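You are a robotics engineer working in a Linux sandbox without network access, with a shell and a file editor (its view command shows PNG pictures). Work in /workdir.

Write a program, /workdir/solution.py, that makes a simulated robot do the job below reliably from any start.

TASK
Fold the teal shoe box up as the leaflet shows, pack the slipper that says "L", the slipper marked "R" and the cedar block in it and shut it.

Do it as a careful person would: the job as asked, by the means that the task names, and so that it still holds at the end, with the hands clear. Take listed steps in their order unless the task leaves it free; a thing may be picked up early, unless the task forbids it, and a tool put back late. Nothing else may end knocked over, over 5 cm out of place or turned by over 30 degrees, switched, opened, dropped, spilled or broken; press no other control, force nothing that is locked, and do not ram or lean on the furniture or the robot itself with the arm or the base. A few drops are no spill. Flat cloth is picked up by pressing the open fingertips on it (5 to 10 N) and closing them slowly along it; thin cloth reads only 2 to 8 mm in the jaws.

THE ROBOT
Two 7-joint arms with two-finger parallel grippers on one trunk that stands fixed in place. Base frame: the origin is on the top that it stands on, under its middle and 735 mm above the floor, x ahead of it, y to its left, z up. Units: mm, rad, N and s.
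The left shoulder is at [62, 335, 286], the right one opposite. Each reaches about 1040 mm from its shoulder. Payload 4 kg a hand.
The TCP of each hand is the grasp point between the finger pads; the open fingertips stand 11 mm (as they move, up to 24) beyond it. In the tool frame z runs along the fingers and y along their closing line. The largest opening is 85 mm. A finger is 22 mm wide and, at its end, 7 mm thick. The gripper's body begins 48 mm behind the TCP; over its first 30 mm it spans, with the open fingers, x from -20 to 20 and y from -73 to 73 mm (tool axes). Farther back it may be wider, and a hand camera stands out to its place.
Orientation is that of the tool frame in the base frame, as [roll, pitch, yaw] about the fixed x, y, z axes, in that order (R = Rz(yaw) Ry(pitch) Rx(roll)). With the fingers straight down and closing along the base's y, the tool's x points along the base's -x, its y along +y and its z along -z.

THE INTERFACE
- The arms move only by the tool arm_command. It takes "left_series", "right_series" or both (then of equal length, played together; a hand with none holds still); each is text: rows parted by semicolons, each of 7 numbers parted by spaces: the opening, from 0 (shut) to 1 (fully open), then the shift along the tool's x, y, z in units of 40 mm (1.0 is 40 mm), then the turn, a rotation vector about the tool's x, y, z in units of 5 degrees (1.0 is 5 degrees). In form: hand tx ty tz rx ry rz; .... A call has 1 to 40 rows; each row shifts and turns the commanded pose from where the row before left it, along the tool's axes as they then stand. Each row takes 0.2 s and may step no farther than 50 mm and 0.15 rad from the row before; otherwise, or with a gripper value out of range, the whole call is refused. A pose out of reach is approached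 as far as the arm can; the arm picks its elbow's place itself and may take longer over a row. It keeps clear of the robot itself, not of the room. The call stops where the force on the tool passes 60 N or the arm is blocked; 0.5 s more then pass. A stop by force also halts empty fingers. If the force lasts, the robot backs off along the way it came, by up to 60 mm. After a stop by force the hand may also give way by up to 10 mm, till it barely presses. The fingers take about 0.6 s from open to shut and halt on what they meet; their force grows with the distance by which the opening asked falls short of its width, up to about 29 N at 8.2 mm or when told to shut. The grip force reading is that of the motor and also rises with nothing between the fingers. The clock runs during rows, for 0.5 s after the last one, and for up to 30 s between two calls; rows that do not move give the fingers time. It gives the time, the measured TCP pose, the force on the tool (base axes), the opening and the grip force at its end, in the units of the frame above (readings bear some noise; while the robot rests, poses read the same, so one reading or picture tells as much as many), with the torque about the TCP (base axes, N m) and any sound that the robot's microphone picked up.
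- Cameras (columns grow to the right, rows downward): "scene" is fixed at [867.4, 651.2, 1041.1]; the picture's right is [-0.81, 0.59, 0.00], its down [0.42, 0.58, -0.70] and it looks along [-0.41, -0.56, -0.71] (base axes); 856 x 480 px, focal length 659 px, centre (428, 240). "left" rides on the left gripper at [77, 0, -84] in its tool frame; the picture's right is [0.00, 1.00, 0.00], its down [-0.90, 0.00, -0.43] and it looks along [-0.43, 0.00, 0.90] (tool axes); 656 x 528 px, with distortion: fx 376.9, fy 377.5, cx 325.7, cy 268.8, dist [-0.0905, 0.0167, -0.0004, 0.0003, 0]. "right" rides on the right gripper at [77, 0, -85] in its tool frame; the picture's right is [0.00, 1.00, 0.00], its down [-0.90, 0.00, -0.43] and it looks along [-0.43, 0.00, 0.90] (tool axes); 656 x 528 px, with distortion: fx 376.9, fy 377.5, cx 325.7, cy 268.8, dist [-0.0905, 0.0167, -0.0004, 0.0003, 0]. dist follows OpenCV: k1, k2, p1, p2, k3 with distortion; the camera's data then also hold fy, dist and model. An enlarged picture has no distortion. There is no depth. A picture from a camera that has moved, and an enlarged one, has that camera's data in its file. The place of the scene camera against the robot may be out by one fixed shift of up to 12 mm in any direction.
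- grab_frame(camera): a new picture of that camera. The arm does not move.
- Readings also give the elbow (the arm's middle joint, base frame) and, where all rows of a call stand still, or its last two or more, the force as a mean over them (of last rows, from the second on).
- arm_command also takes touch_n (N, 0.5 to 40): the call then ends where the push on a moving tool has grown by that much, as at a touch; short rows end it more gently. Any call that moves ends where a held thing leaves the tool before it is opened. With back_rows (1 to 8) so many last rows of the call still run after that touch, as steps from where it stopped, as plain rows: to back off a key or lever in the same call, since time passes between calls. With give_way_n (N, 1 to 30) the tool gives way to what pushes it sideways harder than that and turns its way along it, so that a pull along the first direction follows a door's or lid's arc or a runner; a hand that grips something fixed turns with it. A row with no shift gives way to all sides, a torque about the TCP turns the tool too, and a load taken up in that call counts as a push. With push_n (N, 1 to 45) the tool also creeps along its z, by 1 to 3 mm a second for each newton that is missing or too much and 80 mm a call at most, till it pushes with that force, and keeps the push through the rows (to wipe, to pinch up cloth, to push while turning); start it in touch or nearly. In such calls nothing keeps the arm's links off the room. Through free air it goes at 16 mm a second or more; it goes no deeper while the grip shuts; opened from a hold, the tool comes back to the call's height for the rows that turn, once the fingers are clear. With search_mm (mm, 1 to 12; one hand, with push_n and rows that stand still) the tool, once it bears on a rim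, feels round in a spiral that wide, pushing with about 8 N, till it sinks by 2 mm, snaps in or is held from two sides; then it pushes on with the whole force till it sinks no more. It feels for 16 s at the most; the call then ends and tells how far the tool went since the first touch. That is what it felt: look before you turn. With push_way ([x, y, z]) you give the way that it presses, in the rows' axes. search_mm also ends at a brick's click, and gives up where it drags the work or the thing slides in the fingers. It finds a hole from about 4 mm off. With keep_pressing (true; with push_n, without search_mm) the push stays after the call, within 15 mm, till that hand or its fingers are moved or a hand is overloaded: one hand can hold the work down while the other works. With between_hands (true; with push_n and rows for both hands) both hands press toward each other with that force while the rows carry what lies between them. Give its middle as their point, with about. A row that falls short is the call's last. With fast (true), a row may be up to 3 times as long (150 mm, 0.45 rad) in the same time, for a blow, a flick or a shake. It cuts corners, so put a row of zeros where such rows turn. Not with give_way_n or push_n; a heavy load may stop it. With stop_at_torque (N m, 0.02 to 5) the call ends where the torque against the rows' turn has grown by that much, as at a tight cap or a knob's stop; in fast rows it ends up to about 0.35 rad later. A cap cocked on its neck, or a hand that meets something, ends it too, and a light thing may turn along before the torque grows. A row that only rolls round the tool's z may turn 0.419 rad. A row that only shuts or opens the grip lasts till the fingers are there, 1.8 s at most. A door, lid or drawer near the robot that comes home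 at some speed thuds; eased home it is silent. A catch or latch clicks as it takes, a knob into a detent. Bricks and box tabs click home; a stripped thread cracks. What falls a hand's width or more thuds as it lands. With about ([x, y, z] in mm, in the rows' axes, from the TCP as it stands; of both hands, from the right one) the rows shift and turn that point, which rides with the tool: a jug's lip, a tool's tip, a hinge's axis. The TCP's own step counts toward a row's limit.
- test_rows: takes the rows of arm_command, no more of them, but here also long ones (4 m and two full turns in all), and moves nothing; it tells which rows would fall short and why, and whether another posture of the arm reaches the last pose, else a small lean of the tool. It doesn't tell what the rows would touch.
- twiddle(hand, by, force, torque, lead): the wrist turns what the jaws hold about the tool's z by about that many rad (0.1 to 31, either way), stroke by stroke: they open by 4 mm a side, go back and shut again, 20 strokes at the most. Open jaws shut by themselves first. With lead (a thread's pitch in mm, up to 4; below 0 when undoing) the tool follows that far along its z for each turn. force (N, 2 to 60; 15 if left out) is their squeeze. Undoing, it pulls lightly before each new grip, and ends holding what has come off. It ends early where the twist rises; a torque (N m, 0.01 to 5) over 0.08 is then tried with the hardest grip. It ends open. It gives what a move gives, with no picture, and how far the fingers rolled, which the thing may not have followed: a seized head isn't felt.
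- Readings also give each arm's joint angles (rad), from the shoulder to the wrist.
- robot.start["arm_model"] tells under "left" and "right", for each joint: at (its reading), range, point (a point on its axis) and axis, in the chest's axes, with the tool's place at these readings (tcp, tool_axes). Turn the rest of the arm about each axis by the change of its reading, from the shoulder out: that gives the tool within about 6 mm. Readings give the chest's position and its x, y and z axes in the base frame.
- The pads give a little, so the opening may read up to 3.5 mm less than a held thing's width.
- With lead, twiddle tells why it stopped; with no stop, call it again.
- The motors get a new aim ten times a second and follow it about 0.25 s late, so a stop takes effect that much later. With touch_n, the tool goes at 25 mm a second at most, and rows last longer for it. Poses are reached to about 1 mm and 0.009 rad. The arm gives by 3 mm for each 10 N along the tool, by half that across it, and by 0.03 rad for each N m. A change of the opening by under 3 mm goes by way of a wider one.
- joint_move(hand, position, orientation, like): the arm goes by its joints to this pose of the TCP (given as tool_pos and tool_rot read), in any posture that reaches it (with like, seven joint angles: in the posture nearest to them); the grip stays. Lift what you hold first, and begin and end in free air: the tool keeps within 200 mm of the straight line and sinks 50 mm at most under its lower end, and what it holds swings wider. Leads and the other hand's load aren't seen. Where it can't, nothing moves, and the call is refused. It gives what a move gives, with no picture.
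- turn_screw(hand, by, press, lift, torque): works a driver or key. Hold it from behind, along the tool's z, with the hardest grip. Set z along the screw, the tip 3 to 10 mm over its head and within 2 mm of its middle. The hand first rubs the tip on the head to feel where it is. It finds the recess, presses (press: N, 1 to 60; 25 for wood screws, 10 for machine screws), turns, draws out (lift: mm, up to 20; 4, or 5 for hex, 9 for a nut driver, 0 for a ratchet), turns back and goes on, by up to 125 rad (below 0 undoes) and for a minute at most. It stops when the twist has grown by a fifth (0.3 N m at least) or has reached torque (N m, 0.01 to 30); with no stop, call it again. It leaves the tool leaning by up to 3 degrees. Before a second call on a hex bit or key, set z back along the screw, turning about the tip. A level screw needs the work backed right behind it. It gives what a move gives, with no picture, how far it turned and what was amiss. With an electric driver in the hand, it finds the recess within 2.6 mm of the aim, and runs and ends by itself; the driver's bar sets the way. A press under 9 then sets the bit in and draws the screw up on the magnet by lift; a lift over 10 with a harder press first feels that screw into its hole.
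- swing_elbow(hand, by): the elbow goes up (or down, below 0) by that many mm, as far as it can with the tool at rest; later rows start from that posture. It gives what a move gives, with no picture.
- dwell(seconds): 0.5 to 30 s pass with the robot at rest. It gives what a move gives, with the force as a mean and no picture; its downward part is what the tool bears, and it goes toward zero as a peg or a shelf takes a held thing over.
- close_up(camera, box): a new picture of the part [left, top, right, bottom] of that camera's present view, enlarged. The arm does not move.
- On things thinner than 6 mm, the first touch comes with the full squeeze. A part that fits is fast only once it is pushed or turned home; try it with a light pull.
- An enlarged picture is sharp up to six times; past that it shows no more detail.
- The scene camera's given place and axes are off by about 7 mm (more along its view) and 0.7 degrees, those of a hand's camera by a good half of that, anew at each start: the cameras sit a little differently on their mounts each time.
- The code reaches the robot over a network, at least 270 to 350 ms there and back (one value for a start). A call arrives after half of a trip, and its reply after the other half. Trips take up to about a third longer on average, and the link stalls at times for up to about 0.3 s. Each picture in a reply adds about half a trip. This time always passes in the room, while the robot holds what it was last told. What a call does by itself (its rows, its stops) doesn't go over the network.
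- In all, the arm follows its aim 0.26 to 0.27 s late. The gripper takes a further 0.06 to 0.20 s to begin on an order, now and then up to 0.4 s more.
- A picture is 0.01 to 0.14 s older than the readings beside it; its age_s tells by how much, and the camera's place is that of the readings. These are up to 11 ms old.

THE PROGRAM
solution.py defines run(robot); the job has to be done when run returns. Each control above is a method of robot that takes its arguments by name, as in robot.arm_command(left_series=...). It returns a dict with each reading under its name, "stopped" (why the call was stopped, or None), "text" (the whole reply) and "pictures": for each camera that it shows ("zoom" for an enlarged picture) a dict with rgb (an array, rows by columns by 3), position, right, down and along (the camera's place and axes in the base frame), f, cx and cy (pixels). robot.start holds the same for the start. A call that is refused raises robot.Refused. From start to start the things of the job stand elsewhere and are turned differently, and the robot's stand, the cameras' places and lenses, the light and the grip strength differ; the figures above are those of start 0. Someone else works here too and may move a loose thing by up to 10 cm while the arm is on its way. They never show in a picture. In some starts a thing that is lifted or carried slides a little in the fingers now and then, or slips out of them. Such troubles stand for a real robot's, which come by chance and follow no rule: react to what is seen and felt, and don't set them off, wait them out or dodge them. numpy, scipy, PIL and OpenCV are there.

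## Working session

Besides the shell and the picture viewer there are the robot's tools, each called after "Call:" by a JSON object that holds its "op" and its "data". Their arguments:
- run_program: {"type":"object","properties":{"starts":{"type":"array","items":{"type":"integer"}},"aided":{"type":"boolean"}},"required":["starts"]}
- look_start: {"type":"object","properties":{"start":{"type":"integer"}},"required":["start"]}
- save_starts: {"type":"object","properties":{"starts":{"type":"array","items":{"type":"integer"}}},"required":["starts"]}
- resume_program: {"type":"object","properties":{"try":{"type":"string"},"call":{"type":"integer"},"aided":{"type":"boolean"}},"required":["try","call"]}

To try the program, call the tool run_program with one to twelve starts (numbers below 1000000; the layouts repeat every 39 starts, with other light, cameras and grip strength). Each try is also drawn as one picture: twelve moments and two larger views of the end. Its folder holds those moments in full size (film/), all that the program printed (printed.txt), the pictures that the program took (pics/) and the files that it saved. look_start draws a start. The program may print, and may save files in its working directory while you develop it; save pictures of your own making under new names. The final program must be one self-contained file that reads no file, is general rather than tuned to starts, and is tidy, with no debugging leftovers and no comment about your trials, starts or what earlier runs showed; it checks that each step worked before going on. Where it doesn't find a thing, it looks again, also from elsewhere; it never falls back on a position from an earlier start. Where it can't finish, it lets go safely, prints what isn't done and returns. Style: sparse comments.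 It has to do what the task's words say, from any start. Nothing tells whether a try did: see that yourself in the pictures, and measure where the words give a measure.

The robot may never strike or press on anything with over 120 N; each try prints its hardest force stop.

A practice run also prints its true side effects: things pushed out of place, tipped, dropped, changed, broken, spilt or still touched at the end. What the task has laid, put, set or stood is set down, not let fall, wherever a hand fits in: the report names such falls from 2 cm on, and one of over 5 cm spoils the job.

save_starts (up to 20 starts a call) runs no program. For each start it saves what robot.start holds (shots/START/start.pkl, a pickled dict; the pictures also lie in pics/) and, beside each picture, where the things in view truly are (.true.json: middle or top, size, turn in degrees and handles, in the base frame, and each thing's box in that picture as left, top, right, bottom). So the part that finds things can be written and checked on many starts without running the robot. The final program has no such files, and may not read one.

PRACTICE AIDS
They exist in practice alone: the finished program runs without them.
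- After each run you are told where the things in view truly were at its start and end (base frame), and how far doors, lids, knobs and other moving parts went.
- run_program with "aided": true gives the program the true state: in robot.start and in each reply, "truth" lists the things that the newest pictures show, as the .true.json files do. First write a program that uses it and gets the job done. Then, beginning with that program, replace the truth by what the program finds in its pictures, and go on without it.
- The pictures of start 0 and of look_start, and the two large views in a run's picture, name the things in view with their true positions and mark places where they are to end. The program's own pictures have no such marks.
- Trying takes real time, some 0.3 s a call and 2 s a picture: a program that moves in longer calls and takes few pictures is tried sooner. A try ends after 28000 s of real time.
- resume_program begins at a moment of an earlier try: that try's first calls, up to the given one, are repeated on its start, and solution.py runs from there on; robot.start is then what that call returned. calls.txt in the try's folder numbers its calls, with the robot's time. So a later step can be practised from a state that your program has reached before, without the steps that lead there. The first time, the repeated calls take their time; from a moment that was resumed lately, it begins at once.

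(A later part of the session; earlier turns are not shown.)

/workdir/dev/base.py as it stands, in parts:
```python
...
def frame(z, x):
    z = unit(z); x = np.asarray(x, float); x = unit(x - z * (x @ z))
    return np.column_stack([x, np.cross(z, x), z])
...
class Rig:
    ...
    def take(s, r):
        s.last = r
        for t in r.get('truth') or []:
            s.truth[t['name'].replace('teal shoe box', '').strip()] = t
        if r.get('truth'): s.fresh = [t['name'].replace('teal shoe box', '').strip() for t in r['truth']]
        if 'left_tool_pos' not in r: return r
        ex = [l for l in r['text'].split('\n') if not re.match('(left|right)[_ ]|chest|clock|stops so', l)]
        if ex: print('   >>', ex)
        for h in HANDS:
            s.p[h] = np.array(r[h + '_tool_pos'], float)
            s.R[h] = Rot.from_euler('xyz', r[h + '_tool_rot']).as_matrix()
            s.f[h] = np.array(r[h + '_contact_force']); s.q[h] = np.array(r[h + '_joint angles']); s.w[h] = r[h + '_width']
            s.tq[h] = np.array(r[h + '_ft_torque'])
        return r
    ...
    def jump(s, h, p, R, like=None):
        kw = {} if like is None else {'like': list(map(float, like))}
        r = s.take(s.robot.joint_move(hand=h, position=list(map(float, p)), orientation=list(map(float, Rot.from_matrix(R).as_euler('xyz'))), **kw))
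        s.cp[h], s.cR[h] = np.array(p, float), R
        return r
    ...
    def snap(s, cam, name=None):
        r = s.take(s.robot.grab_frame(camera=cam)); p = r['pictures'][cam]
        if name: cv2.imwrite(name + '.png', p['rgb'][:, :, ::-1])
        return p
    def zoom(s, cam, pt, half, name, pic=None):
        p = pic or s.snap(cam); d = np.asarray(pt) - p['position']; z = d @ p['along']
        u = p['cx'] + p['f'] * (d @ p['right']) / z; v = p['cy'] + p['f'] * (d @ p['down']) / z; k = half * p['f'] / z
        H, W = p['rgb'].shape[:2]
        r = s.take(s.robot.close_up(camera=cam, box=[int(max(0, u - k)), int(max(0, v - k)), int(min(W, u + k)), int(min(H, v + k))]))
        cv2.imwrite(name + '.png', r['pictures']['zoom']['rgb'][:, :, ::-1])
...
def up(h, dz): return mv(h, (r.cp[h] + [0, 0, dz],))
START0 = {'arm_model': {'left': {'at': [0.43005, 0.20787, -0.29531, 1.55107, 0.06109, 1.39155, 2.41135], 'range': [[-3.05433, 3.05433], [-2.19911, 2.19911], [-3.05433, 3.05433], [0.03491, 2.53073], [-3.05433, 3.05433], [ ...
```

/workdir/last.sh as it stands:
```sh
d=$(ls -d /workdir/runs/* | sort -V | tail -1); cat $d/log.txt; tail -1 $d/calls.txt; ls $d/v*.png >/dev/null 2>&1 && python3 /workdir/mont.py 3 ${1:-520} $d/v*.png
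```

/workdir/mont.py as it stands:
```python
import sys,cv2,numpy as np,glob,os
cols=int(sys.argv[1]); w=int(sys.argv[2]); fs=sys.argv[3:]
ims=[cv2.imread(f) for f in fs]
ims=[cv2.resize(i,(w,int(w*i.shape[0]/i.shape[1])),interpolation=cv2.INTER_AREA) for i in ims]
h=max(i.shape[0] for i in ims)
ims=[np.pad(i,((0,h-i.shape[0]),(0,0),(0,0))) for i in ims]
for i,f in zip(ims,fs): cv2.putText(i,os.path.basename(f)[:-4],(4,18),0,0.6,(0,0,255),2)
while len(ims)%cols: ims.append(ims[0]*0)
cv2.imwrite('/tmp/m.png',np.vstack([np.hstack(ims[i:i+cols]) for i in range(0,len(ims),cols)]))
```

View /tmp/m.png

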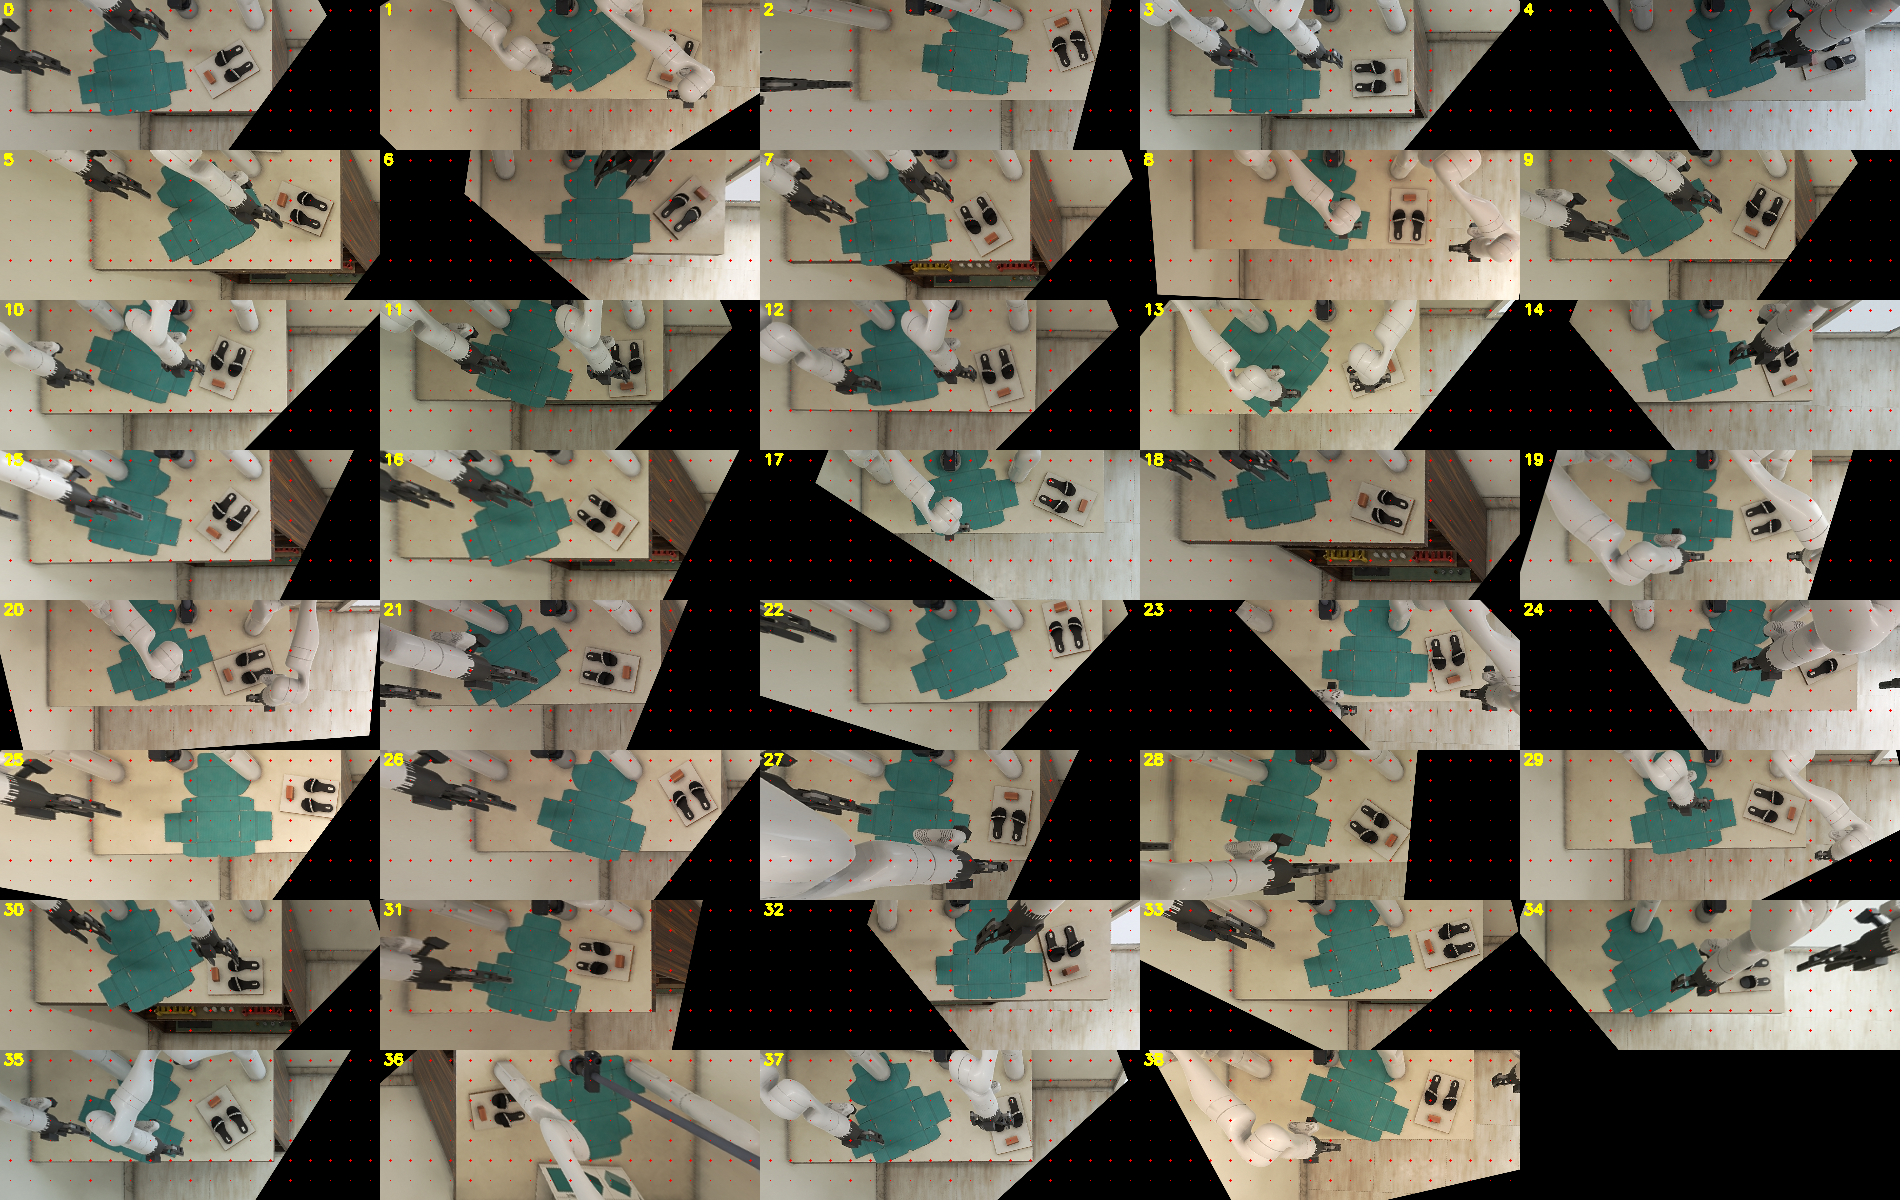

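```bash
cd /workdir && mkdir -p src && cat > src/a_core.py <<'E'
"""Folds the shoe box, packs the two slippers and the cedar block, and shuts the lid."""
import itertools
import re
from collections import namedtuple

import cv2
import numpy as np
from scipy.optimize import least_squares
from scipy.spatial.transform import Rotation

EX, EY, EZ = np.eye(3)
HANDS = ('left', 'right')
SIDES = (1, -1)
STROKE = 85.0

Pose = namedtuple('Pose', 'p R gap')


class Failed(Exception):
    pass


# ---------------------------------------------------------------- geometry

def vec(*values):
    return np.array(values, float)


def unit(v):
    return np.asarray(v, float) / np.linalg.norm(v)


def cos(deg):
    return np.cos(np.radians(deg))


def sin(deg):
    return np.sin(np.radians(deg))


def bearing(v):
    return float(np.degrees(np.arctan2(v[1], v[0])))


def wrap(deg):
    return (deg + 180) % 360 - 180


def turn(axis, deg):
    return Rotation.from_rotvec(np.asarray(axis) * np.radians(deg)).as_matrix()


def rotvec(R):
    return Rotation.from_matrix(R).as_rotvec()


def other(hand):
    return HANDS[hand == 'left']


def tip_length(gap):
    return np.interp(gap, np.linspace(0, STROKE, 5), [24.5, 24.3, 22.3, 18, 11])


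def attitude(camera, lean=0, toward=0):
    """Fingers down with the camera at that bearing, then the wrist leant toward another bearing."""
    return turn(turn(EZ, toward) @ EY, lean) @ turn(EZ, camera) @ np.diag([1.0, -1, -1])


def tip_at(point, R, gap=0, offset=(0, 0, 0)):
    """The pose that puts the fingertips' middle, or a point offset from it, on this point."""
    return Pose(point - R @ (offset + EZ * tip_length(gap)), R, gap)


def tip_of(pose):
    return pose.p + pose.R[:, 2] * tip_length(pose.gap)


def moved(pose, by=(0, 0, 0), gap=None):
    return Pose(pose.p + by, pose.R, pose.gap if gap is None else gap)


def raised(pose, height):
    return moved(pose, EZ * (height - tip_of(pose)[2]))


def steps_between(a, b, step, swing):
    far = max(np.linalg.norm(b.p - a.p) / step, np.linalg.norm(rotvec(a.R.T @ b.R)) / swing)
    return max(1, int(np.ceil(far - 1e-6)))


def blend(a, b, n):
    spin = rotvec(a.R.T @ b.R)
    return [Pose(a.p + (b.p - a.p) * t, a.R @ Rotation.from_rotvec(spin * t).as_matrix(), b.gap)
            for t in np.arange(1, n + 1) / n]


def densify(path, step, swing):
    return path[:1] + [pose for a, b in zip(path, path[1:]) for pose in blend(a, b, steps_between(a, b, step, swing))]


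class Place:
    """Where a thing stands on the table; maps its own frame to the base frame."""

    def __init__(self, x, y, angle):
        self.c, self.angle, self.R = vec(x, y, 0), float(angle), turn(EZ, angle)

    def __call__(self, what):
        if isinstance(what, Pose):
            return Pose(self(what.p), self.R @ what.R, what.gap)
        if isinstance(what, list):
            return [self(item) for item in what]
        return what @ self.R.T + self.c

    def local(self, what):
        if isinstance(what, Pose):
            return Pose(self.local(what.p), self.R.T @ what.R, what.gap)
        return (what - self.c) @ self.R

    def apart(self, place):
        return np.linalg.norm(place.c - self.c) + 2 * abs(wrap(place.angle - self.angle))


E
cat > src/b_arm.py <<'E'
# ---------------------------------------------------------------- arms

# Balls (x, y, z, radius) in the tool frame that cover the hand, its camera and the wrist.
HAND_BALLS = np.array([
    [0, 0, -112, 46], [70, 0, -100, 30], [0, 38, -66, 25], [0, -38, -66, 25],
    [0, 0, -170, 45], [0, 0, -240, 45], [0, 0, -309, 55],
    [0, 20, -40, 20], [0, -20, -40, 20], [0, 0, -12, 15], [0, 0, 12, 13]], float)
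LINK_RADII = vec(55, 55, 60, 50, 48, 48, 48)
RADII = np.r_[LINK_RADII, HAND_BALLS[:, 3]]
BULKY = len(RADII) - 4
WRIST = 309.5


class Arm:
    """Kinematics of one arm, worked out for many postures at once."""

    def __init__(self, start, hand):
        model, chest = start['arm_model'][hand], np.array(start['chest position'])
        self.at, self.range = np.array(model['at']), np.array(model['range'])
        self.points = np.array(model['point']) + chest
        self.axes = np.array([unit(a) for a in model['axis']])
        self.cross = np.array([np.cross(np.eye(3), a) for a in self.axes])
        self.tcp = np.array(model['tcp']) + chest
        self.tool = Rotation.from_matrix(np.array(model['tool_axes']).T).as_matrix()
        self.shoulder = vec(*self.points[0, :2], self.points[1, 2])

    def forward(self, q):
        d = (q - self.at)[:, :, None, None]
        joints = np.eye(3) + np.sin(d) * self.cross + (1 - np.cos(d)) * (self.cross @ self.cross)
        R, shift = np.eye(3), np.zeros(3)
        points, axes = np.empty((2, len(q), 7, 3))
        for i in range(7):
            points[:, i], axes[:, i] = R @ self.points[i] + shift, R @ self.axes[i]
            R = R @ joints[:, i]
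            shift = points[:, i] - R @ self.points[i]
        return R @ self.tcp + shift, R @ self.tool, points, axes

    def inverse(self, q, p, R, rounds):
        for _ in range(rounds):
            tcp, tool, points, axes = self.forward(q)
            twist = 0.5 * np.cross(tool, R, axis=1).sum(2)
            error = np.hstack([(p - tcp) / 300, twist])
            J = np.concatenate([np.cross(axes, tcp[:, None] - points) / 300, axes], 2)
            step = (J @ np.linalg.solve(J.transpose(0, 2, 1) @ J + 1e-4 * np.eye(6), error[..., None]))[..., 0]
            q = q + step / np.maximum(1, np.abs(step).max(1, keepdims=True) / 0.4)
        return q, np.abs(error).max(1)

    def balls(self, q):
        tcp, tool, points, _ = self.forward(q)
        shoulder, elbow, wrist = points[:, [1]], points[:, [3]], points[:, [5]]
        upper = shoulder + (elbow - shoulder) * vec(0.55, 0.78, 1)[:, None]
        lower = elbow + (wrist - elbow) * vec(0.2, 0.4, 0.6, 0.8)[:, None]
        return np.concatenate([upper, lower, tcp[:, None] + HAND_BALLS[:, :3] @ tool.transpose(0, 2, 1)], 1)

    def in_reach(self, path):
        far = [np.linalg.norm(pose.p - WRIST * pose.R[:, 2] - self.shoulder) for pose in path]
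        return min(far) > 250 and max(far) < 730

    def follow(self, q, paths):
        """For each start posture and path: its slack to the joint limits (rad), its balls and its last posture."""
        slack, balls = np.full(len(q), 9.0), []
        for i in range(max(map(len, paths))):
            poses = [path[min(i, len(path) - 1)] for path in paths]
            q, error = self.inverse(q, np.array([a.p for a in poses]), np.array([a.R for a in poses]), 4)
            balls.append(self.balls(q))
            room = np.minimum(q - self.range[:, 0], self.range[:, 1] - q)
            room[:, 3] = np.minimum(2 * room[:, 3], 0.6 * (q[:, 3] - 0.2))
            elbow = (balls[-1][:, 2, 2] - 250) / 400
            slack = np.minimum.reduce([slack, room.min(1), elbow, np.where(error > 0.01, -1, 9)])
        return slack, np.stack(balls, 1), q

    def postures(self, paths):
        """The best elbow-up posture to begin each path in, with its slack and its balls."""
        seeds = []
        for path, swivel in itertools.product(paths, (0, -0.6, 0.6)):
            reach = path[0].p - WRIST * path[0].R[:, 2] - self.shoulder
            seeds.append([np.radians(bearing(reach)) * self.axes[0, 2] + 0.8 * swivel, 0.5, swivel, 1.7, 0, 0.9, 0])
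        q, tries = np.array(seeds), [path for path in paths for _ in range(3)]
        p, R = np.array([path[0].p for path in tries]), np.array([path[0].R for path in tries])
        off = self.forward(q)[1].transpose(0, 2, 1) @ R
        q[:, 6] = np.arctan2(off[:, 1, 0] - off[:, 0, 1], off[:, 0, 0] + off[:, 1, 1]) * (self.axes[6] @ self.tool[:, 2])
        q = (self.inverse(q, p, R, 12)[0] + np.pi) % (2 * np.pi) - np.pi
        slack, balls, _ = self.follow(q, tries)
        merit = np.minimum(slack, 0.4) + balls[:, 0, 2, 2] / 2000
        best = merit.reshape(-1, 3).argmax(1) + 3 * np.arange(len(paths))
        return q[best], slack[best], balls[best]


def clearance(balls, radii, others, other_radii):
    """Least gap between two sets of balls."""
    a, b = balls.reshape(-1, 3), others.reshape(-1, 3)
    far = np.sqrt(np.maximum((a * a).sum(1)[:, None] + (b * b).sum(1) - 2 * a @ b.T, 0))
    return (far - np.resize(radii, len(a))[:, None] - np.resize(other_radii, len(b))).min()


class Rig:
    """Moves the arms through absolute poses and keeps the latest readings."""

    def __init__(self, robot):
        self.robot = robot
        self.arm = {hand: Arm(robot.start, hand) for hand in HANDS}
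        self.pose, self.force, self.joints = {}, {}, {}
        self.read(robot.start)
        self.aim = {hand: moved(pose, gap=min(pose.gap, STROKE)) for hand, pose in self.pose.items()}

    def read(self, reply):
        for hand in HANDS:
            R = Rotation.from_euler('xyz', reply[hand + '_tool_rot']).as_matrix()
            self.pose[hand] = Pose(vec(*reply[hand + '_tool_pos']), R, reply[hand + '_width'])
            self.force[hand] = vec(*reply[hand + '_contact_force'])
            self.joints[hand] = vec(*reply[hand + '_joint angles'])
        return reply

    def picture(self, camera):
        return self.robot.grab_frame(camera=camera)['pictures'][camera]

    def play(self, paths, step=40, swing=0.13, **options):
        """Runs each hand through its poses, in step with the other; returns why it stopped short, or None."""
        rows = {hand: [self.aim[hand]] for hand in paths}
        for i in range(max(map(len, paths.values()))):
            goal = {hand: path[min(i, len(path) - 1)] for hand, path in paths.items()}
            n = max(steps_between(rows[hand][-1], goal[hand], step, swing) for hand in paths)
            for hand in paths:
                rows[hand] += blend(rows[hand][-1], goal[hand], n)
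        while len(rows[hand]) > 1:
            series = {hand + '_series': '; '.join(map(self.row, poses, poses[1:41])) for hand, poses in rows.items()}
            stopped = self.read(self.robot.arm_command(**series, **options))['stopped']
            at_row = re.search(r'row (\d+)', stopped or '')
            done = min(int(at_row.group(1)) if at_row else 40, len(rows[hand]) - 1)
            for hand in paths:
                self.aim[hand] = self.aim_after(hand, rows[hand][done], stopped, options)
                rows[hand] = [self.aim[hand]] + rows[hand][done + 1:]
            if stopped and 'left the tool' not in stopped:
                return stopped
        return None

    @staticmethod
    def row(a, b):
        values = [b.gap / STROKE, *(a.R.T @ (b.p - a.p) / 40), *(np.degrees(rotvec(a.R.T @ b.R)) / 5)]
        return ' '.join(f'{v:.5f}' for v in values)

    def aim_after(self, hand, asked, stopped, options):
        pose = self.pose[hand]
        if stopped:
            return moved(pose, gap=asked.gap)
        if 'push_n' in options:
            way = asked.R @ options['push_way']
            give = 0.15 * (1 + options['push_way'][2] ** 2) * max(0, -self.force[hand] @ way)
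            return moved(asked, way * ((pose.p - asked.p) @ way + give))
        return asked

    def move(self, hand, path, **options):
        return self.play({hand: path if isinstance(path, list) else [path]}, **options)

    def grip(self, hand, gap):
        self.move(hand, [moved(self.aim[hand], gap=gap)] * 2)
        return self.pose[hand].gap

    def push(self, hand, way, newtons, path=None, keep=False, **options):
        way = [float(v) for v in self.aim[hand].R.T @ way]
        return self.move(hand, path or [self.aim[hand]] * 5, push_n=newtons, push_way=way, keep_pressing=keep, **options)

    def route(self, hand, pose, posture):
        """A straight way to the pose on which the wrist winds as it must to end in that posture."""
        q, start = self.joints[hand], self.aim[hand].p
        n = int(max(np.abs(posture - q).max() / 0.35, np.linalg.norm(pose.p - start) / 80)) + 1
        t = np.arange(1, n)[:, None] / n
        tools = self.arm[hand].forward(q + (posture - q) * t)[1]
        return [Pose(p, R, pose.gap) for p, R in zip(start + (pose.p - start) * t, tools)] + [pose]

    def jump(self, hand, pose, posture):
        self.read(self.robot.joint_move(
            hand=hand, position=pose.p.tolist(), like=posture.tolist(),
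            orientation=Rotation.from_matrix(pose.R).as_euler('xyz').tolist()))
        self.aim[hand] = moved(pose, gap=self.aim[hand].gap)

    def slack(self, hand, path):
        return self.arm[hand].follow(self.joints[hand][None], [densify([self.aim[hand]] + path, 80, 0.35)])[0][0]

    def enter(self, hand, path, posture):
        """Brings the hand to the start of the path, in a posture from which it can follow it."""
        route = self.route(hand, path[0], posture)
        if self.slack(hand, route) > 0:
            self.move(hand, route, step=48, swing=0.148)
        there = np.linalg.norm(self.pose[hand].p - path[0].p) < 6
        wanted = self.arm[hand].follow(posture[None], [densify(path, 80, 0.35)])[0][0]
        elbows = self.arm[hand].forward(np.array([self.joints[hand], posture]))[2][:, 3]
        if not there or np.linalg.norm(elbows[0] - elbows[1]) > 120 or self.slack(hand, path) < min(0.15, wanted - 0.03):
            self.jump(hand, path[0], posture)
        if self.aim[hand].gap != path[0].gap:
            self.grip(hand, path[0].gap)


E
cat > src/c_blank.py <<'E'
# ---------------------------------------------------------------- the blank

# The box's frame: x toward the front wall, z up. Each panel has its parent, a point on its crease,
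# the way it lies from that crease when flat, and its outline. Folding the box up turns each by +90 degrees.
HALF_DEPTH, HALF_WIDTH, HEIGHT, CARD = 74.0, 108.0, 73.0, 3.0
EAR_CREASE, WING_CREASE, LID_DEPTH, FLAP_DEPTH = 105.0, 97.5, 145.0, 70.0
Panel = namedtuple('Panel', 'parent pivot way outline')


def cut_blank():
    def mirrored(half):
        return half + [(x, -y) for x, y in half[::-1]]

    panels = {
        'base': (None, (0, 0), (1, 0), mirrored([(74, 108), (-74, 108)])),
        'front': ('base', (74, 0), (1, 0), mirrored([(136, 2), (139, 8), (147, 11), (147, 106), (74, 106)])),
        'back': ('base', (-74, 0), (-1, 0), mirrored([(-74, 106), (-147, 106)])),
        'lid': ('back', (-147, 0), (-1, 0), mirrored([(-147, 99), (-292, 99)])),
        'flap': ('lid', (-292, 0), (-1, 0), mirrored([(-292, 93), (-342, 93), (-356, 87), (-362, 73)]))}
    ear = [(144, 105), (141, 150), (127, 175), (81, 175), (77, 171), (77, 105)]
    for s in SIDES:
        for name, parent, crease, outline in (
                ('front ear', 'front', 105, ear),
                ('back ear', 'back', 105, [(-x, y) for x, y in ear[::-1]]),
                ('outer', 'base', 108, [(75, 108), (75, 181), (-75, 181), (-75, 108)]),
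                ('top', ('outer', s), 181, [(71, 181), (71, 188), (-71, 188), (-71, 181)]),
                ('inner', ('top', s), 188, [(70.5, 188), (68, 260), (53, 260), (52, 263), (26, 263), (25, 260), (-25, 260),
                                            (-26, 263), (-52, 263), (-53, 260), (-68, 260), (-70.5, 188)]),
                ('wing', 'lid', 97.5, [(-149, 97.5), (-155, 118), (-165, 130), (-178, 141), (-212, 161), (-263, 161),
                                       (-285, 100), (-285, 97.5)])):
            panels[name, s] = (parent, (0, s * crease), (0, s), [(x, s * y) for x, y in outline][::s])
    return {name: Panel(parent, vec(*pivot, CARD / 2), vec(*way, 0), np.array([(x, y, CARD / 2) for x, y in outline]))
            for name, (parent, pivot, way, outline) in panels.items()}


PANELS = cut_blank()


def fold(angles):
    """Each panel's rotation and shift in the box's frame at these crease angles."""
    frames = {'base': (np.eye(3), np.zeros(3))}
    for name, panel in PANELS.items():
        if panel.parent:
            R, shift = frames[panel.parent]
            own = R @ turn(np.cross(panel.way, EZ), angles.get(name, 0))
            frames[name] = own, shift + (R - own) @ panel.pivot
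    return frames


def outlines(angles):
    return {name: PANELS[name].outline @ R.T + shift for name, (R, shift) in fold(angles).items()}


E
cat > src/e_plan.py <<'E'
# ---------------------------------------------------------------- planning

Choice = namedtuple('Choice', 'hand key path posture merit balls')
POST = np.array([[0, 0, z, 55 if z < 120 else 25] for z in range(30, 900, 30)], float)
GOOD = 0.2


class Planner:
    """Shares out the roles of a step between the hands. A role maps keys to the paths that would serve."""

    def __init__(self, rig):
        self.rig = rig
        self.span = (-900, 900)

    def options(self, hand, role, place, obstacles):
        arm = self.rig.arm[hand]
        ranked = [(rank, key) for rank, key in enumerate(role) if arm.in_reach(place(role[key]))]
        if not ranked:
            return []
        found = []
        postures = arm.postures([place(densify(role[key], 90, 0.4)) for _, key in ranked])
        for (rank, key), posture, slack, balls in zip(ranked, *postures):
            room = min(clearance(balls[:, :BULKY], RADII[:BULKY], obstacles[:, :3], obstacles[:, 3]),
                       (balls[..., 1] - RADII).min() - self.span[0], self.span[1] - (balls[..., 1] + RADII).max())
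            travel = np.abs(posture - self.rig.joints[hand]).max()
            merit = min(slack, room / 80, 1.5 * GOOD) - 0.05 * rank / len(role) - 0.004 * travel
            found.append(Choice(hand, key, role[key], posture, merit, balls))
        return sorted(found, key=lambda choice: -choice.merit)

    def cast(self, roles, place, obstacles=POST, hands=HANDS):
        """The best merit, with a choice for each role."""
        best = (-9, None)
        for hand in hands:
            firsts = self.options(hand, roles[0], place, obstacles)
            if not firsts or firsts[0].merit < best[0]:
                continue
            if len(roles) == 1:
                best = (firsts[0].merit, firsts[:1])
                continue
            for a, b in itertools.product(firsts, self.options(other(hand), roles[1], place, obstacles)):
                bonus = 0.05 * (a.merit + b.merit)
                if min(a.merit, b.merit) + bonus > best[0]:
                    merit = min(a.merit, b.merit, (clearance(a.balls, RADII, b.balls, RADII) - 10) / 80) + bonus
                    best = max(best, (merit, [a, b]), key=lambda found: found[0])
        return best


E
python - <<'E'
import re
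s=open('/workdir/dev/base.py').read()
open('/workdir/dev/start0.py','w').write([l for l in s.split('\n') if l.startswith('START0')][0]+'\n')
E
cat > dev/lab.py <<'E'
import builtins, time
_log = open('log.txt', 'w')
def print(*a): builtins.print(*a, file=_log, flush=True)
np.set_printoptions(precision=1, suppress=True, linewidth=200)
class Spy:
    def __init__(s, robot):
        s.r = robot; s.truth = {}; s.fresh = []; s.Refused = robot.Refused; s.n = 0; s.calls = 0
        s.start = dict(robot.start); s.note(s.start)
        if 'left_tool_pos' not in s.start: s.start.update(s.dwell(seconds=0.5))
        if 'arm_model' not in s.start: s.start.update(START0)
        s.scene = (robot.start.get('pictures') or {}).get('scene')
    def note(s, r):
        for t in r.get('truth') or []:
            n = t['name'].replace('teal shoe box', '').strip()
            if n != 'slipper': s.truth[n] = t
        if r.get('truth'):
            s.fresh = [t['name'].replace('teal shoe box', '').strip() for t in r['truth']]
            s.slippers = [t for t in r['truth'] if t['name'] == 'slipper']
        return r
    def __getattr__(s, name):
        def call(**kw):
            r = s.note(getattr(s.r, name)(**kw)); s.calls += 1
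            if name not in ('grab_frame', 'close_up'):
                ex = [l for l in r['text'].split('\n') if not re.match('(left|right)[_ ]|chest|clock|stops so', l)]
                if ex: print('   >>', s.calls, name, ex)
            return r
        return call
    def angles(s):
        if '' not in s.truth: return ''
        b = s.truth['']; now = {k: round(t['now']) for k, t in sorted(s.truth.items()) if 'now' in t}
        old = s.__dict__.get('old', {}); s.old = now
        return f"box {[int(x) for x in b['centre']]} a{b['yaw'] - 90:.0f} t{b['tilt']} " + ' '.join(''.join(w[0] for w in k.split()) + '=%d' % v for k, v in now.items() if v != old.get(k, 0))
    def place(s):
        b = s.truth['']; return Place(*b['centre'][:2], b['yaw'] - 90)
    def zoom(s, name, pt, half=190, cam='scene'):
        if cam == 'scene': p = s.scene = s.scene or s.grab_frame(camera='scene')['pictures']['scene']
        else: p = s.grab_frame(camera=cam)['pictures'][cam]
        d = np.asarray(pt) - p['position']; z = d @ p['along']
        u = p['cx'] + p['f'] * (d @ p['right']) / z; v = p['cy'] + p['f'] * (d @ p['down']) / z; k = half * p['f'] / z
        H, W = p['rgb'].shape[:2]; s.n += 1
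        r = s.close_up(camera=cam, box=[int(max(0, u - k)), int(max(0, v - k)), int(min(W, u + k)), int(min(H, v + k))])
        cv2.imwrite('v%02d_%s.png' % (s.n, name), r['pictures']['zoom']['rgb'][:, :, ::-1])
def setup(robot):
    global spy, r, pl, box
    spy = Spy(robot); r = Rig(spy); pl = Planner(r); box = spy.place()
    for h in HANDS:
        if r.aim[h].gap < 5: r.aim[h] = moved(r.aim[h], gap=0)
def setbox():
    global box
    box = spy.place()
def rep(n, h='left'):
    print(spy.calls, n, 'tip', box.local(tip_of(r.pose[h])), 'g%.1f' % r.pose[h].gap, 'F', r.force[h] @ box.R, 'Fo', r.force[other(h)] @ box.R, spy.angles())
def see(name, at=(0, 0, 70), half=190, cam='scene'): spy.zoom(name, box(vec(*at)), half, cam)
WORLD = Place(0, 0, 0)
def park(h, z=300):
    s = 1 if h == 'left' else -1
    role = {a: [tip_at(vec(380, 400 * s, z), attitude(a), r.aim[h].gap)] for a in (0, 90 * s, -90 * s)}
    c = pl.cast([role], WORLD, hands=[h])[1][0]; r.enter(h, c.path, c.posture)
def cast(*roles, hands=HANDS):
    t = time.time(); m, cs_ = pl.cast(roles, box, hands=hands)
    print('cast %.2f' % m, [(c.hand, c.key, round(float(c.merit), 2)) for c in cs_], '%.1fs' % (time.time() - t))
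    if len(cs_) == 1: park(other(cs_[0].hand))
    else:
        room = lambda c: clearance(c.balls[0], RADII, r.arm[other(c.hand)].balls(r.joints[other(c.hand)][None]), RADII)
        if max(map(room, cs_)) < 40: park(cs_[0].hand)
    for c in (cs_ if len(cs_) == 1 else sorted(cs_, key=lambda c: -room(c))): r.enter(c.hand, box(c.path), c.posture)
    return cs_
def mv(h, path, **kw): return r.move(h, box(path), **kw)
def up(h, z): return r.move(h, raised(r.aim[h], z))
E
cat > mk.sh <<'E'
cd /workdir; cat src/a_core.py src/b_arm.py src/c_blank.py src/e_plan.py dev/start0.py dev/lab.py "$@" > solution.py
E
cat > dev/ops.py <<'E'
def holds(points, z=150, leans=(0, 15, 30)):
    role = {}
    for lean in leans:
        for p in points:
            for toward in (range(0, 360, 45) if lean else [0]):
                for cam in (0, 90, -90, 180):
                    pose = tip_at(vec(*p, 9 + 11 * sin(lean)), attitude(cam, lean, toward))
                    role[p, cam, lean, toward] = [raised(pose, z), pose]
    return role
def hold(c, n=30):
    mv(c.hand, c.path[1:], step=30); r.push(c.hand, -EZ, n, keep=True)
def face(point, out, flip=0):
    """upright shut finger whose flat side's lower edge is at point; the finger lies toward bearing `out` of it"""
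    return tip_at(point + turn(EZ, out) @ EX * 11, attitude(out + flip))
def pry(h, out, L, upto=36, force=12):
    n = box.R @ turn(EZ, out) @ EX
    r.push(h, -EZ, 3); rep('table', h)
    r.push(h, -n, force); rep('push', h)
    a = r.aim[h]
    r.push(h, -n, force, [a] + [moved(a, n * L * (cos(t) - 1) + EZ * L * sin(t)) for t in np.arange(1.5, upto + .1, 1.5)]); rep('pried', h)
def front_wall(top=142):
    def on(a, y, flip): return face(vec(74 + 58 * cos(a) + 1.5 * sin(a), y, 1.5 + 58 * sin(a) - 1.5 * cos(a)), 0, flip)
    best = []
    for s in SIDES:
        role = {f: [face(vec(154, -30 * s, 150), 0, f), face(vec(154, -30 * s, 6), 0, f), on(70, 20 * s, f), on(90, 45 * s, f)] + [on(a, 45 * s, f) for a in (105, 120, 132, top, 120, 95, 70)] + [face(vec(100, 45 * s, 150), 0, f)] for f in (0, 180)}
        roles = [role, holds([(-45, -55 * s)], leans=(0, 15))]
        best.append((pl.cast(roles, box)[0], s, roles))
    w, o = cast(*max(best)[2]); hold(o); h = w.hand
    mv(h, w.path[1], step=30); pry(h, 0, 73)
    mv(h, w.path[2:8], step=10); rep('over', h)
    mv(h, w.path[8:], step=20); up(o.hand, 150); rep('front', h)
def pinches(z=150):
    role = {}
    for y in (45, -45):
        for cam in (90, -90):
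            pose = Pose(vec(74, y, 38), attitude(cam), 45)
            role[y, cam] = [raised(pose, z), pose]
    return role
def shift(x, y, a):
    goal = Place(x, y, a)
    way = [Place(*(box.c + (goal.c - box.c) * t)[:2], box.angle + (a - box.angle) * t) for t in np.linspace(0.2, 1, 5)]
    role = {k: p + [box.local(w(moved(p[1], gap=0))) for w in way] for k, p in pinches().items()}
    c, = cast(role); h = c.hand
    mv(h, c.path[1], step=30); r.grip(h, 0); rep('pinch', h); mv(h, c.path[2:], step=20, swing=0.1); rep('shift', h)
    r.grip(h, 40); up(h, 150); setbox(); rep('shifted', h)
def back_ear(s, top=156):
    def on(a, f): return face(vec(-104, s * (105 + 52 * cos(a) + 1.5 * sin(a)), 1.5 + 52 * sin(a) - 1.5 * cos(a)), 90 * s, f)
    role = {f: [face(vec(-104, 182 * s, 150), 90 * s, f), face(vec(-104, 182 * s, 6), 90 * s, f)] + [on(a, f) for a in (65, 90, 115, 135, 148, top, 135, 110, 80)] + [face(vec(-104, 125 * s, 150), 90 * s, f)] for f in (0, 180)}
    w, o = cast(role, holds([(-104, -95 * s)], leans=(0, 15, 30))); hold(o); h = w.hand
    mv(h, w.path[1], step=30); pry(h, 90 * s, 70)
    mv(h, w.path[2:8], step=10); rep('over', h)
    mv(h, w.path[8:], step=20); up(o.hand, 150); rep('ear', h); setbox()
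E
cat > dev/e8.py <<'E'
def run(robot):
    setup(robot); front_wall(); setbox()
    shift(370, -110, 0)
    back_ear(1); back_ear(-1); park('left'); park('right'); see('ears', half=280); rep('end')
E
sh mk.sh dev/ops.py dev/e8.py
```

```text
(no output)
```

Call:
{"op": "run_program", "data": {"starts": [14], "aided": true}}

```text
start 14: the program crashed; ended at 92 s after 33 calls; force stops 0; side effects: none; picture: runs/015_start14/film.png
truly, at the start (base frame, mm): teal shoe box middle [280.0, -57.0, 2.0], turned 103.0 degrees; slipper middle [218.0, 381.0, 25.0], turned 21.0 degrees; teal shoe box inside top [276.0, -58.0, 3.0], turned 103.0 degrees; slipper middle [250.0, 293.0, 25.0], turned 18.0 degrees; cedar block middle [361.0, 383.0, 17.0], turned -66.0 degrees; teal shoe box right front ear middle [356.0, 103.0, 2.0], turned to -0.0 degrees (shut 90.0, open 0.0); teal shoe box front wall middle [388.0, -32.0, 2.0], turned to 0.0 degrees (shut 90.0, open 0.0); teal shoe box right outer wall middle [248.0, 84.0, 2.0], turned to 0.0 degrees (shut 90.0, open 0.0); teal shoe box right wall top middle [239.0, 123.0, 2.0], turned to 0.0 degrees (shut 90.0, open 0.0); teal shoe box right inner wall middle [230.0, 162.0, 2.0], turned to 0.0 degrees (shut 90.0, open 0.0); teal shoe box left front ear middle [418.0, -168.0, 2.0], turned to -0.0 degrees (shut 90.0, open 0.0); teal shoe box right back ear middle [143.0, 54.0, 2.0], turned to 0.0 degrees (shut 90.0, open 0.0); teal shoe box back wall middle [172.0, -82.0, 2.0], turned to -0.0 degrees (shut 90.0, open 0.0); teal shoe box left outer wall middle [313.0, -198.0, 2.0], turned to 0.0 degrees (shut 90.0, open 0.0); teal shoe box left wall top middle [322.0, -237.0, 2.0], turned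 to 0.0 degrees (shut 90.0, open 0.0); teal shoe box left back ear middle [205.0, -217.0, 2.0], turned to 0.0 degrees (shut 90.0, open 0.0)
truly, at the end (base frame, mm): teal shoe box middle [269.0, -69.0, 2.0], turned 98.0 degrees; slipper middle [218.0, 381.0, 25.0], turned 21.0 degrees; teal shoe box inside top [265.0, -69.0, 3.0], turned 98.0 degrees; slipper middle [250.0, 293.0, 25.0], turned 18.0 degrees; cedar block middle [361.0, 383.0, 17.0], turned -66.0 degrees; teal shoe box right back ear middle [145.0, 25.0, 35.0], turned to 79.2 degrees (shut 90.0, open 0.0); teal shoe box left back ear middle [182.0, -222.0, 2.0], turned to 0.1 degrees (shut 90.0, open 0.0); teal shoe box back wall middle [160.0, -85.0, 2.0], turned to 0.0 degrees (shut 90.0, open 0.0); teal shoe box left wall top middle [296.0, -252.0, 2.0], turned to 0.0 degrees (shut 90.0, open 0.0); teal shoe box left inner wall middle [302.0, -291.0, 2.0], turned to 0.0 degrees (shut 90.0, open 0.0); teal shoe box left outer wall middle [290.0, -212.0, 2.0], turned to 0.0 degrees (shut 90.0, open 0.0); teal shoe box left lid wing middle [69.0, -225.0, 2.0], turned to 0.2 degrees (shut 90.0, open 0.0); teal shoe box right lid wing middle [33.0, 22.0, 2.0], turned to 0.0 degrees (shut 90.0, open 0.0); teal shoe box right outer wall middle [248.0, 75.0, 2.0], turned to -0.0 degrees (shut 90.0, open 0.0); teal shoe box right wall top middle [243.0, 114.0, 2.0], turned to 0.0 degrees (shut 90.0, open 0.0); teal shoe box lid middle [52.0, -101.0, 2.0], turned to -0.0 degrees (shut 90.0, open 0.0)
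truly, parts that move: teal shoe box right front ear turns from 90 (shut) to 0 (open) degrees: -0 at the start, -0 to -0 on the way, 0 at the end; teal shoe box front wall turns from 90 (shut) to 0 (open) degrees: 0 at the start, 0 to 36.2 on the way, 11.3 at the end; teal shoe box right outer wall turns from 90 (shut) to 0 (open) degrees: 0 at the start, 0 to 0 on the way, -0 at the end; teal shoe box right wall top turns from 90 (shut) to 0 (open) degrees: 0 at the start, 0 to 0 on the way, 0 at the end; teal shoe box right inner wall turns from 90 (shut) to 0 (open) degrees: 0 at the start, 0 to 0 on the way, 0 at the end; teal shoe box left front ear turns from 90 (shut) to 0 (open) degrees: -0 at the start, -0 to -0 on the way, -0 at the end; teal shoe box right back ear turns from 90 (shut) to 0 (open) degrees: 0 at the start, 0 to 154.7 on the way, 79.2 at the end; teal shoe box back wall turns from 90 (shut) to 0 (open) degrees: -0 at the start, -0.1 to -0 on the way, 0 at the end
Traceback (most recent call last):
  File "solution.py", line 542, in run
    back_ear(1); back_ear(-1); park('left'); park('right'); see('ears', half=280); rep('end')
                 ~~~~~~~~^^^^
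  File "solution.py", line 535, in back_ear
    w, o = cast(role, holds([(-104, -95 * s)], leans=(0, 15, 30))); hold(o); h = w.hand
           ~~~~^^^^^^^^^^^^^^^^^^^^^^^^^^^^^^^^^^^^^^^^^^^^^^^^^^^
  File "solution.py", line 483, in cast
    for c in (cs_ if len(cs_) == 1 else sorted(cs_, key=lambda c: -room(c))): r.enter(c.hand, box(c.path), c.posture)
                                                                              ~~~~~~~^^^^^^^^^^^^^^^^^^^^^^^^^^^^^^^^
  File "solution.py", line 312, in enter
    self.jump(hand, path[0], posture)
    ~~~~~~~~~^^^^^^^^^^^^^^^^^^^^^^^^
  File "solution.py", line 295, in jump
    self.read(self.robot.joint_move(
              ~~~~~~~~~~~~~~~~~~~~~^
  File "solution.py", line 439, in call
    r = s.note(getattr(s.r, name)(**kw)); s.calls += 1
               ~~~~~~~~~~~~~~~~~~^^^^^^
Refused: it found no way there; nothing moved
```

```bash
cd /workdir && sh last.sh
```

```text
cast 0.29 [('left', 0, 0.29), ('right', ((-45, 55), 180, 15, 180), 0.27)] 0.0s
6 table tip [164.4  30.2  -0.8] g0.0 F [ 0.8 -0.5  2.6] Fo [-2.2 -3.9 29.7] box [280, -57, 2] a13 t0 
7 push tip [158.1  30.6  -0.4] g0.0 F [10.3  1.   1.4] Fo [-1.9 -4.1 30.3] box [280, -57, 2] a13 t0 
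8 pried tip [144.5  30.9  42.7] g0.0 F [10.  -0.4  2.8] Fo [-2.8 -4.7 30.6] box [280, -57, 2] a13 t0 fw=36
9 over tip [ 33.8 -43.6  37.4] g0.0 F [0.5 0.5 0.2] Fo [-7.6 -3.1 30.3] box [275, -60, 2] a10 t0 fw=13
11 front tip [105.7 -44.  149.3] g0.0 F [-0.3  0.1 -0.4] Fo [ 0.5 -0.2 -1.1] box [276, -60, 2] a10 t0 
cast 0.30 [('right', (45, 90), 0.3)] 0.0s
15 pinch tip [72.9 44.7 11. ] g0.2 F [ 0.6 -0.9  0.1] Fo [-0.8 -0.2 -0.5] box [276, -60, 2] a10 t0 
16 shift tip [164.9 -34.6  11.8] g0.2 F [-0.6 -0.8  0.1] Fo [ 0.5 -0.2  0.9] box [286, -64, 2] a9 t0 fw=11
18 shifted tip [174.  -26.4 149.2] g40.1 F [-0.9 -0.4  1.4] Fo [ 0.6 -0.4  0.1] box [268, -64, 2] a8 t0 
cast 0.03 [('right', 0, 0.3), ('left', ((-104, -95), 180, 30, 45), 0.26)] 0.0s
24 table tip [-104.   192.7   -0.6] g0.0 F [-0.6 -0.9  4.9] Fo [-1.2  9.3 30. ] box [268, -64, 2] a8 t0 
25 push tip [-103.6  182.7   -0.6] g0.0 F [-0.7  7.7  0.9] Fo [-0.8  5.5 29. ] box [269, -67, 2] a8 t0 
26 pried tip [-103.5  163.6   43.4] g0.0 F [-0.5  9.1  7.2] Fo [-1.1 -0.1 27.5] box [269, -70, 2] a8 t0 rbe=41
27 over tip [-103.5   64.4   24. ] g0.0 F [0.4 2.  0.2] Fo [-1.5 -0.9 28.8] box [269, -70, 2] a8 t0 rbe=155
29 ear tip [-103.7  128.9  150.4] g0.0 F [-0.1 -0.4  0.1] Fo [ 0.2 -0.4 -0.2] box [269, -69, 2] a8 t0 rbe=79
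cast -0.51 [('left', 0, 0.29), ('right', ((-104, 95), 90, 15, 180), -0.17)] 0.1s
32 91.6 s arm_command
```

```bash
cd /workdir && python - <<'E'
s=open('dev/ops.py').read()
s=s.replace("""    r.push(h, -n, force, [a] + [moved(a, n * L * (cos(t) - 1) + EZ * L * sin(t)) for t in np.arange(1.5, upto + .1, 1.5)]); rep('pried', h)""",
"""    arc = [moved(a, n * L * (cos(t) - 1) + EZ * L * sin(t)) for t in np.arange(0, upto + .1, 1.5)]
    r.push(h, -n, force, arc + [moved(arc[-1], -n * d) for d in range(1, 7)]); rep('pried', h)""")
s=s.replace("on(70, 20 * s, f), on(90","on(70, -30 * s, f), on(90")
s=s.replace("""    mv(h, w.path[2:8], step=10); rep('over', h)
    mv(h, w.path[8:], step=20); up(o.hand, 150); rep('ear', h); setbox()""","""    mv(h, w.path[2:8], step=10); rep('over', h)
    r.push(h, -EZ, 8, [r.aim[h]] * 10); rep('flat', h)
    mv(h, w.path[8:], step=20); up(o.hand, 150); rep('ear', h); setbox()""")
s=s.replace("holds([(-104, -95 * s)], leans=(0, 15, 30))","holds([(-60, -95 * s)], leans=(0, 15))")
open('dev/ops.py','w').write(s)
E
cat > dev/e8.py <<'E'
def run(robot):
    setup(robot); front_wall(); setbox()
    shift(385, -90, -10)
    back_ear(1)
    shift(385, -70, 20)
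    back_ear(-1); park('left'); park('right'); see('ears', half=280); rep('end')
E
sh mk.sh dev/ops.py dev/e8.py
```

```text
(no output)
```

Call:
{"op": "run_program", "data": {"starts": [14], "aided": true}}

```text
start 14: the program crashed; ended at 110 s after 41 calls; force stops 0; side effects: none; picture: runs/016_start14/film.png
truly, at the start (base frame, mm): teal shoe box middle [280.0, -57.0, 2.0], turned 103.0 degrees; slipper middle [218.0, 381.0, 25.0], turned 21.0 degrees; teal shoe box inside top [276.0, -58.0, 3.0], turned 103.0 degrees; slipper middle [250.0, 293.0, 25.0], turned 18.0 degrees; cedar block middle [361.0, 383.0, 17.0], turned -66.0 degrees; teal shoe box right front ear middle [356.0, 103.0, 2.0], turned to -0.0 degrees (shut 90.0, open 0.0); teal shoe box front wall middle [388.0, -32.0, 2.0], turned to 0.0 degrees (shut 90.0, open 0.0); teal shoe box right outer wall middle [248.0, 84.0, 2.0], turned to 0.0 degrees (shut 90.0, open 0.0); teal shoe box right wall top middle [239.0, 123.0, 2.0], turned to 0.0 degrees (shut 90.0, open 0.0); teal shoe box right inner wall middle [230.0, 162.0, 2.0], turned to 0.0 degrees (shut 90.0, open 0.0); teal shoe box left front ear middle [418.0, -168.0, 2.0], turned to -0.0 degrees (shut 90.0, open 0.0); teal shoe box right back ear middle [143.0, 54.0, 2.0], turned to 0.0 degrees (shut 90.0, open 0.0); teal shoe box back wall middle [172.0, -82.0, 2.0], turned to -0.0 degrees (shut 90.0, open 0.0); teal shoe box left outer wall middle [313.0, -198.0, 2.0], turned to 0.0 degrees (shut 90.0, open 0.0); teal shoe box left wall top middle [322.0, -237.0, 2.0], turned to 0.0 degrees (shut 90.0, open 0.0); teal shoe box left back ear middle [205.0, -217.0, 2.0], turned to 0.0 degrees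 (shut 90.0, open 0.0)
truly, at the end (base frame, mm): teal shoe box middle [385.0, -90.0, 2.0], turned 82.0 degrees; slipper middle [218.0, 381.0, 25.0], turned 21.0 degrees; teal shoe box inside top [381.0, -90.0, 3.0], turned 82.0 degrees; slipper middle [250.0, 293.0, 25.0], turned 18.0 degrees; cedar block middle [361.0, 383.0, 17.0], turned -66.0 degrees; teal shoe box left back ear middle [258.0, -212.0, 2.0], turned to 0.1 degrees (shut 90.0, open 0.0); teal shoe box left wall top middle [359.0, -273.0, 2.0], turned to 0.0 degrees (shut 90.0, open 0.0); teal shoe box left inner wall middle [354.0, -312.0, 2.0], turned to -0.0 degrees (shut 90.0, open 0.0); teal shoe box left outer wall middle [365.0, -234.0, 2.0], turned to 0.0 degrees (shut 90.0, open 0.0); teal shoe box left lid wing middle [149.0, -182.0, 2.0], turned to 0.0 degrees (shut 90.0, open 0.0); teal shoe box left front ear middle [466.0, -242.0, 23.0], turned to -0.8 degrees (shut 90.0, open 0.0); teal shoe box back wall middle [276.0, -74.0, 2.0], turned to -0.2 degrees (shut 90.0, open 0.0); teal shoe box front wall middle [486.0, -105.0, 25.0], turned to 39.4 degrees (shut 90.0, open 0.0); teal shoe box lid middle [168.0, -59.0, 2.0], turned to 0.1 degrees (shut 90.0, open 0.0); teal shoe box right back ear middle [292.0, 26.0, 35.0], turned to 95.0 degrees (shut 90.0, open 0.0); teal shoe box right outer wall middle [406.0, 53.0, 2.0], turned to 0.0 degrees (shut 90.0, open 0.0)
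truly, parts that move: teal shoe box right front ear turns from 90 (shut) to 0 (open) degrees: -0 at the start, -8.6 to -0 on the way, -0.8 at the end; teal shoe box front wall turns from 90 (shut) to 0 (open) degrees: 0 at the start, 0 to 139.9 on the way, 39.4 at the end; teal shoe box right outer wall turns from 90 (shut) to 0 (open) degrees: 0 at the start, 0 to 0 on the way, 0 at the end; teal shoe box right wall top turns from 90 (shut) to 0 (open) degrees: 0 at the start, 0 to 0 on the way, -0 at the end; teal shoe box right inner wall turns from 90 (shut) to 0 (open) degrees: 0 at the start, 0 to 0 on the way, -0 at the end; teal shoe box left front ear turns from 90 (shut) to 0 (open) degrees: -0 at the start, -8.6 to -0 on the way, -0.8 at the end; teal shoe box right back ear turns from 90 (shut) to 0 (open) degrees: 0 at the start, 0 to 172 on the way, 95 at the end; teal shoe box back wall turns from 90 (shut) to 0 (open) degrees: -0 at the start, -1 to -0 on the way, -0.2 at the end
Traceback (most recent call last):
  File "solution.py", line 546, in run
    back_ear(-1); park('left'); park('right'); see('ears', half=280); rep('end')
    ~~~~~~~~^^^^
  File "solution.py", line 536, in back_ear
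    w, o = cast(role, holds([(-60, -95 * s)], leans=(0, 15))); hold(o); h = w.hand
           ~~~~^^^^^^^^^^^^^^^^^^^^^^^^^^^^^^^^^^^^^^^^^^^^^^
  File "solution.py", line 483, in cast
    for c in (cs_ if len(cs_) == 1 else sorted(cs_, key=lambda c: -room(c))): r.enter(c.hand, box(c.path), c.posture)
                                                                              ~~~~~~~^^^^^^^^^^^^^^^^^^^^^^^^^^^^^^^^
  File "solution.py", line 312, in enter
    self.jump(hand, path[0], posture)
    ~~~~~~~~~^^^^^^^^^^^^^^^^^^^^^^^^
  File "solution.py", line 295, in jump
    self.read(self.robot.joint_move(
              ~~~~~~~~~~~~~~~~~~~~~^
  File "solution.py", line 439, in call
    r = s.note(getattr(s.r, name)(**kw)); s.calls += 1
               ~~~~~~~~~~~~~~~~~~^^^^^^
Refused: it found no way there; nothing moved
```

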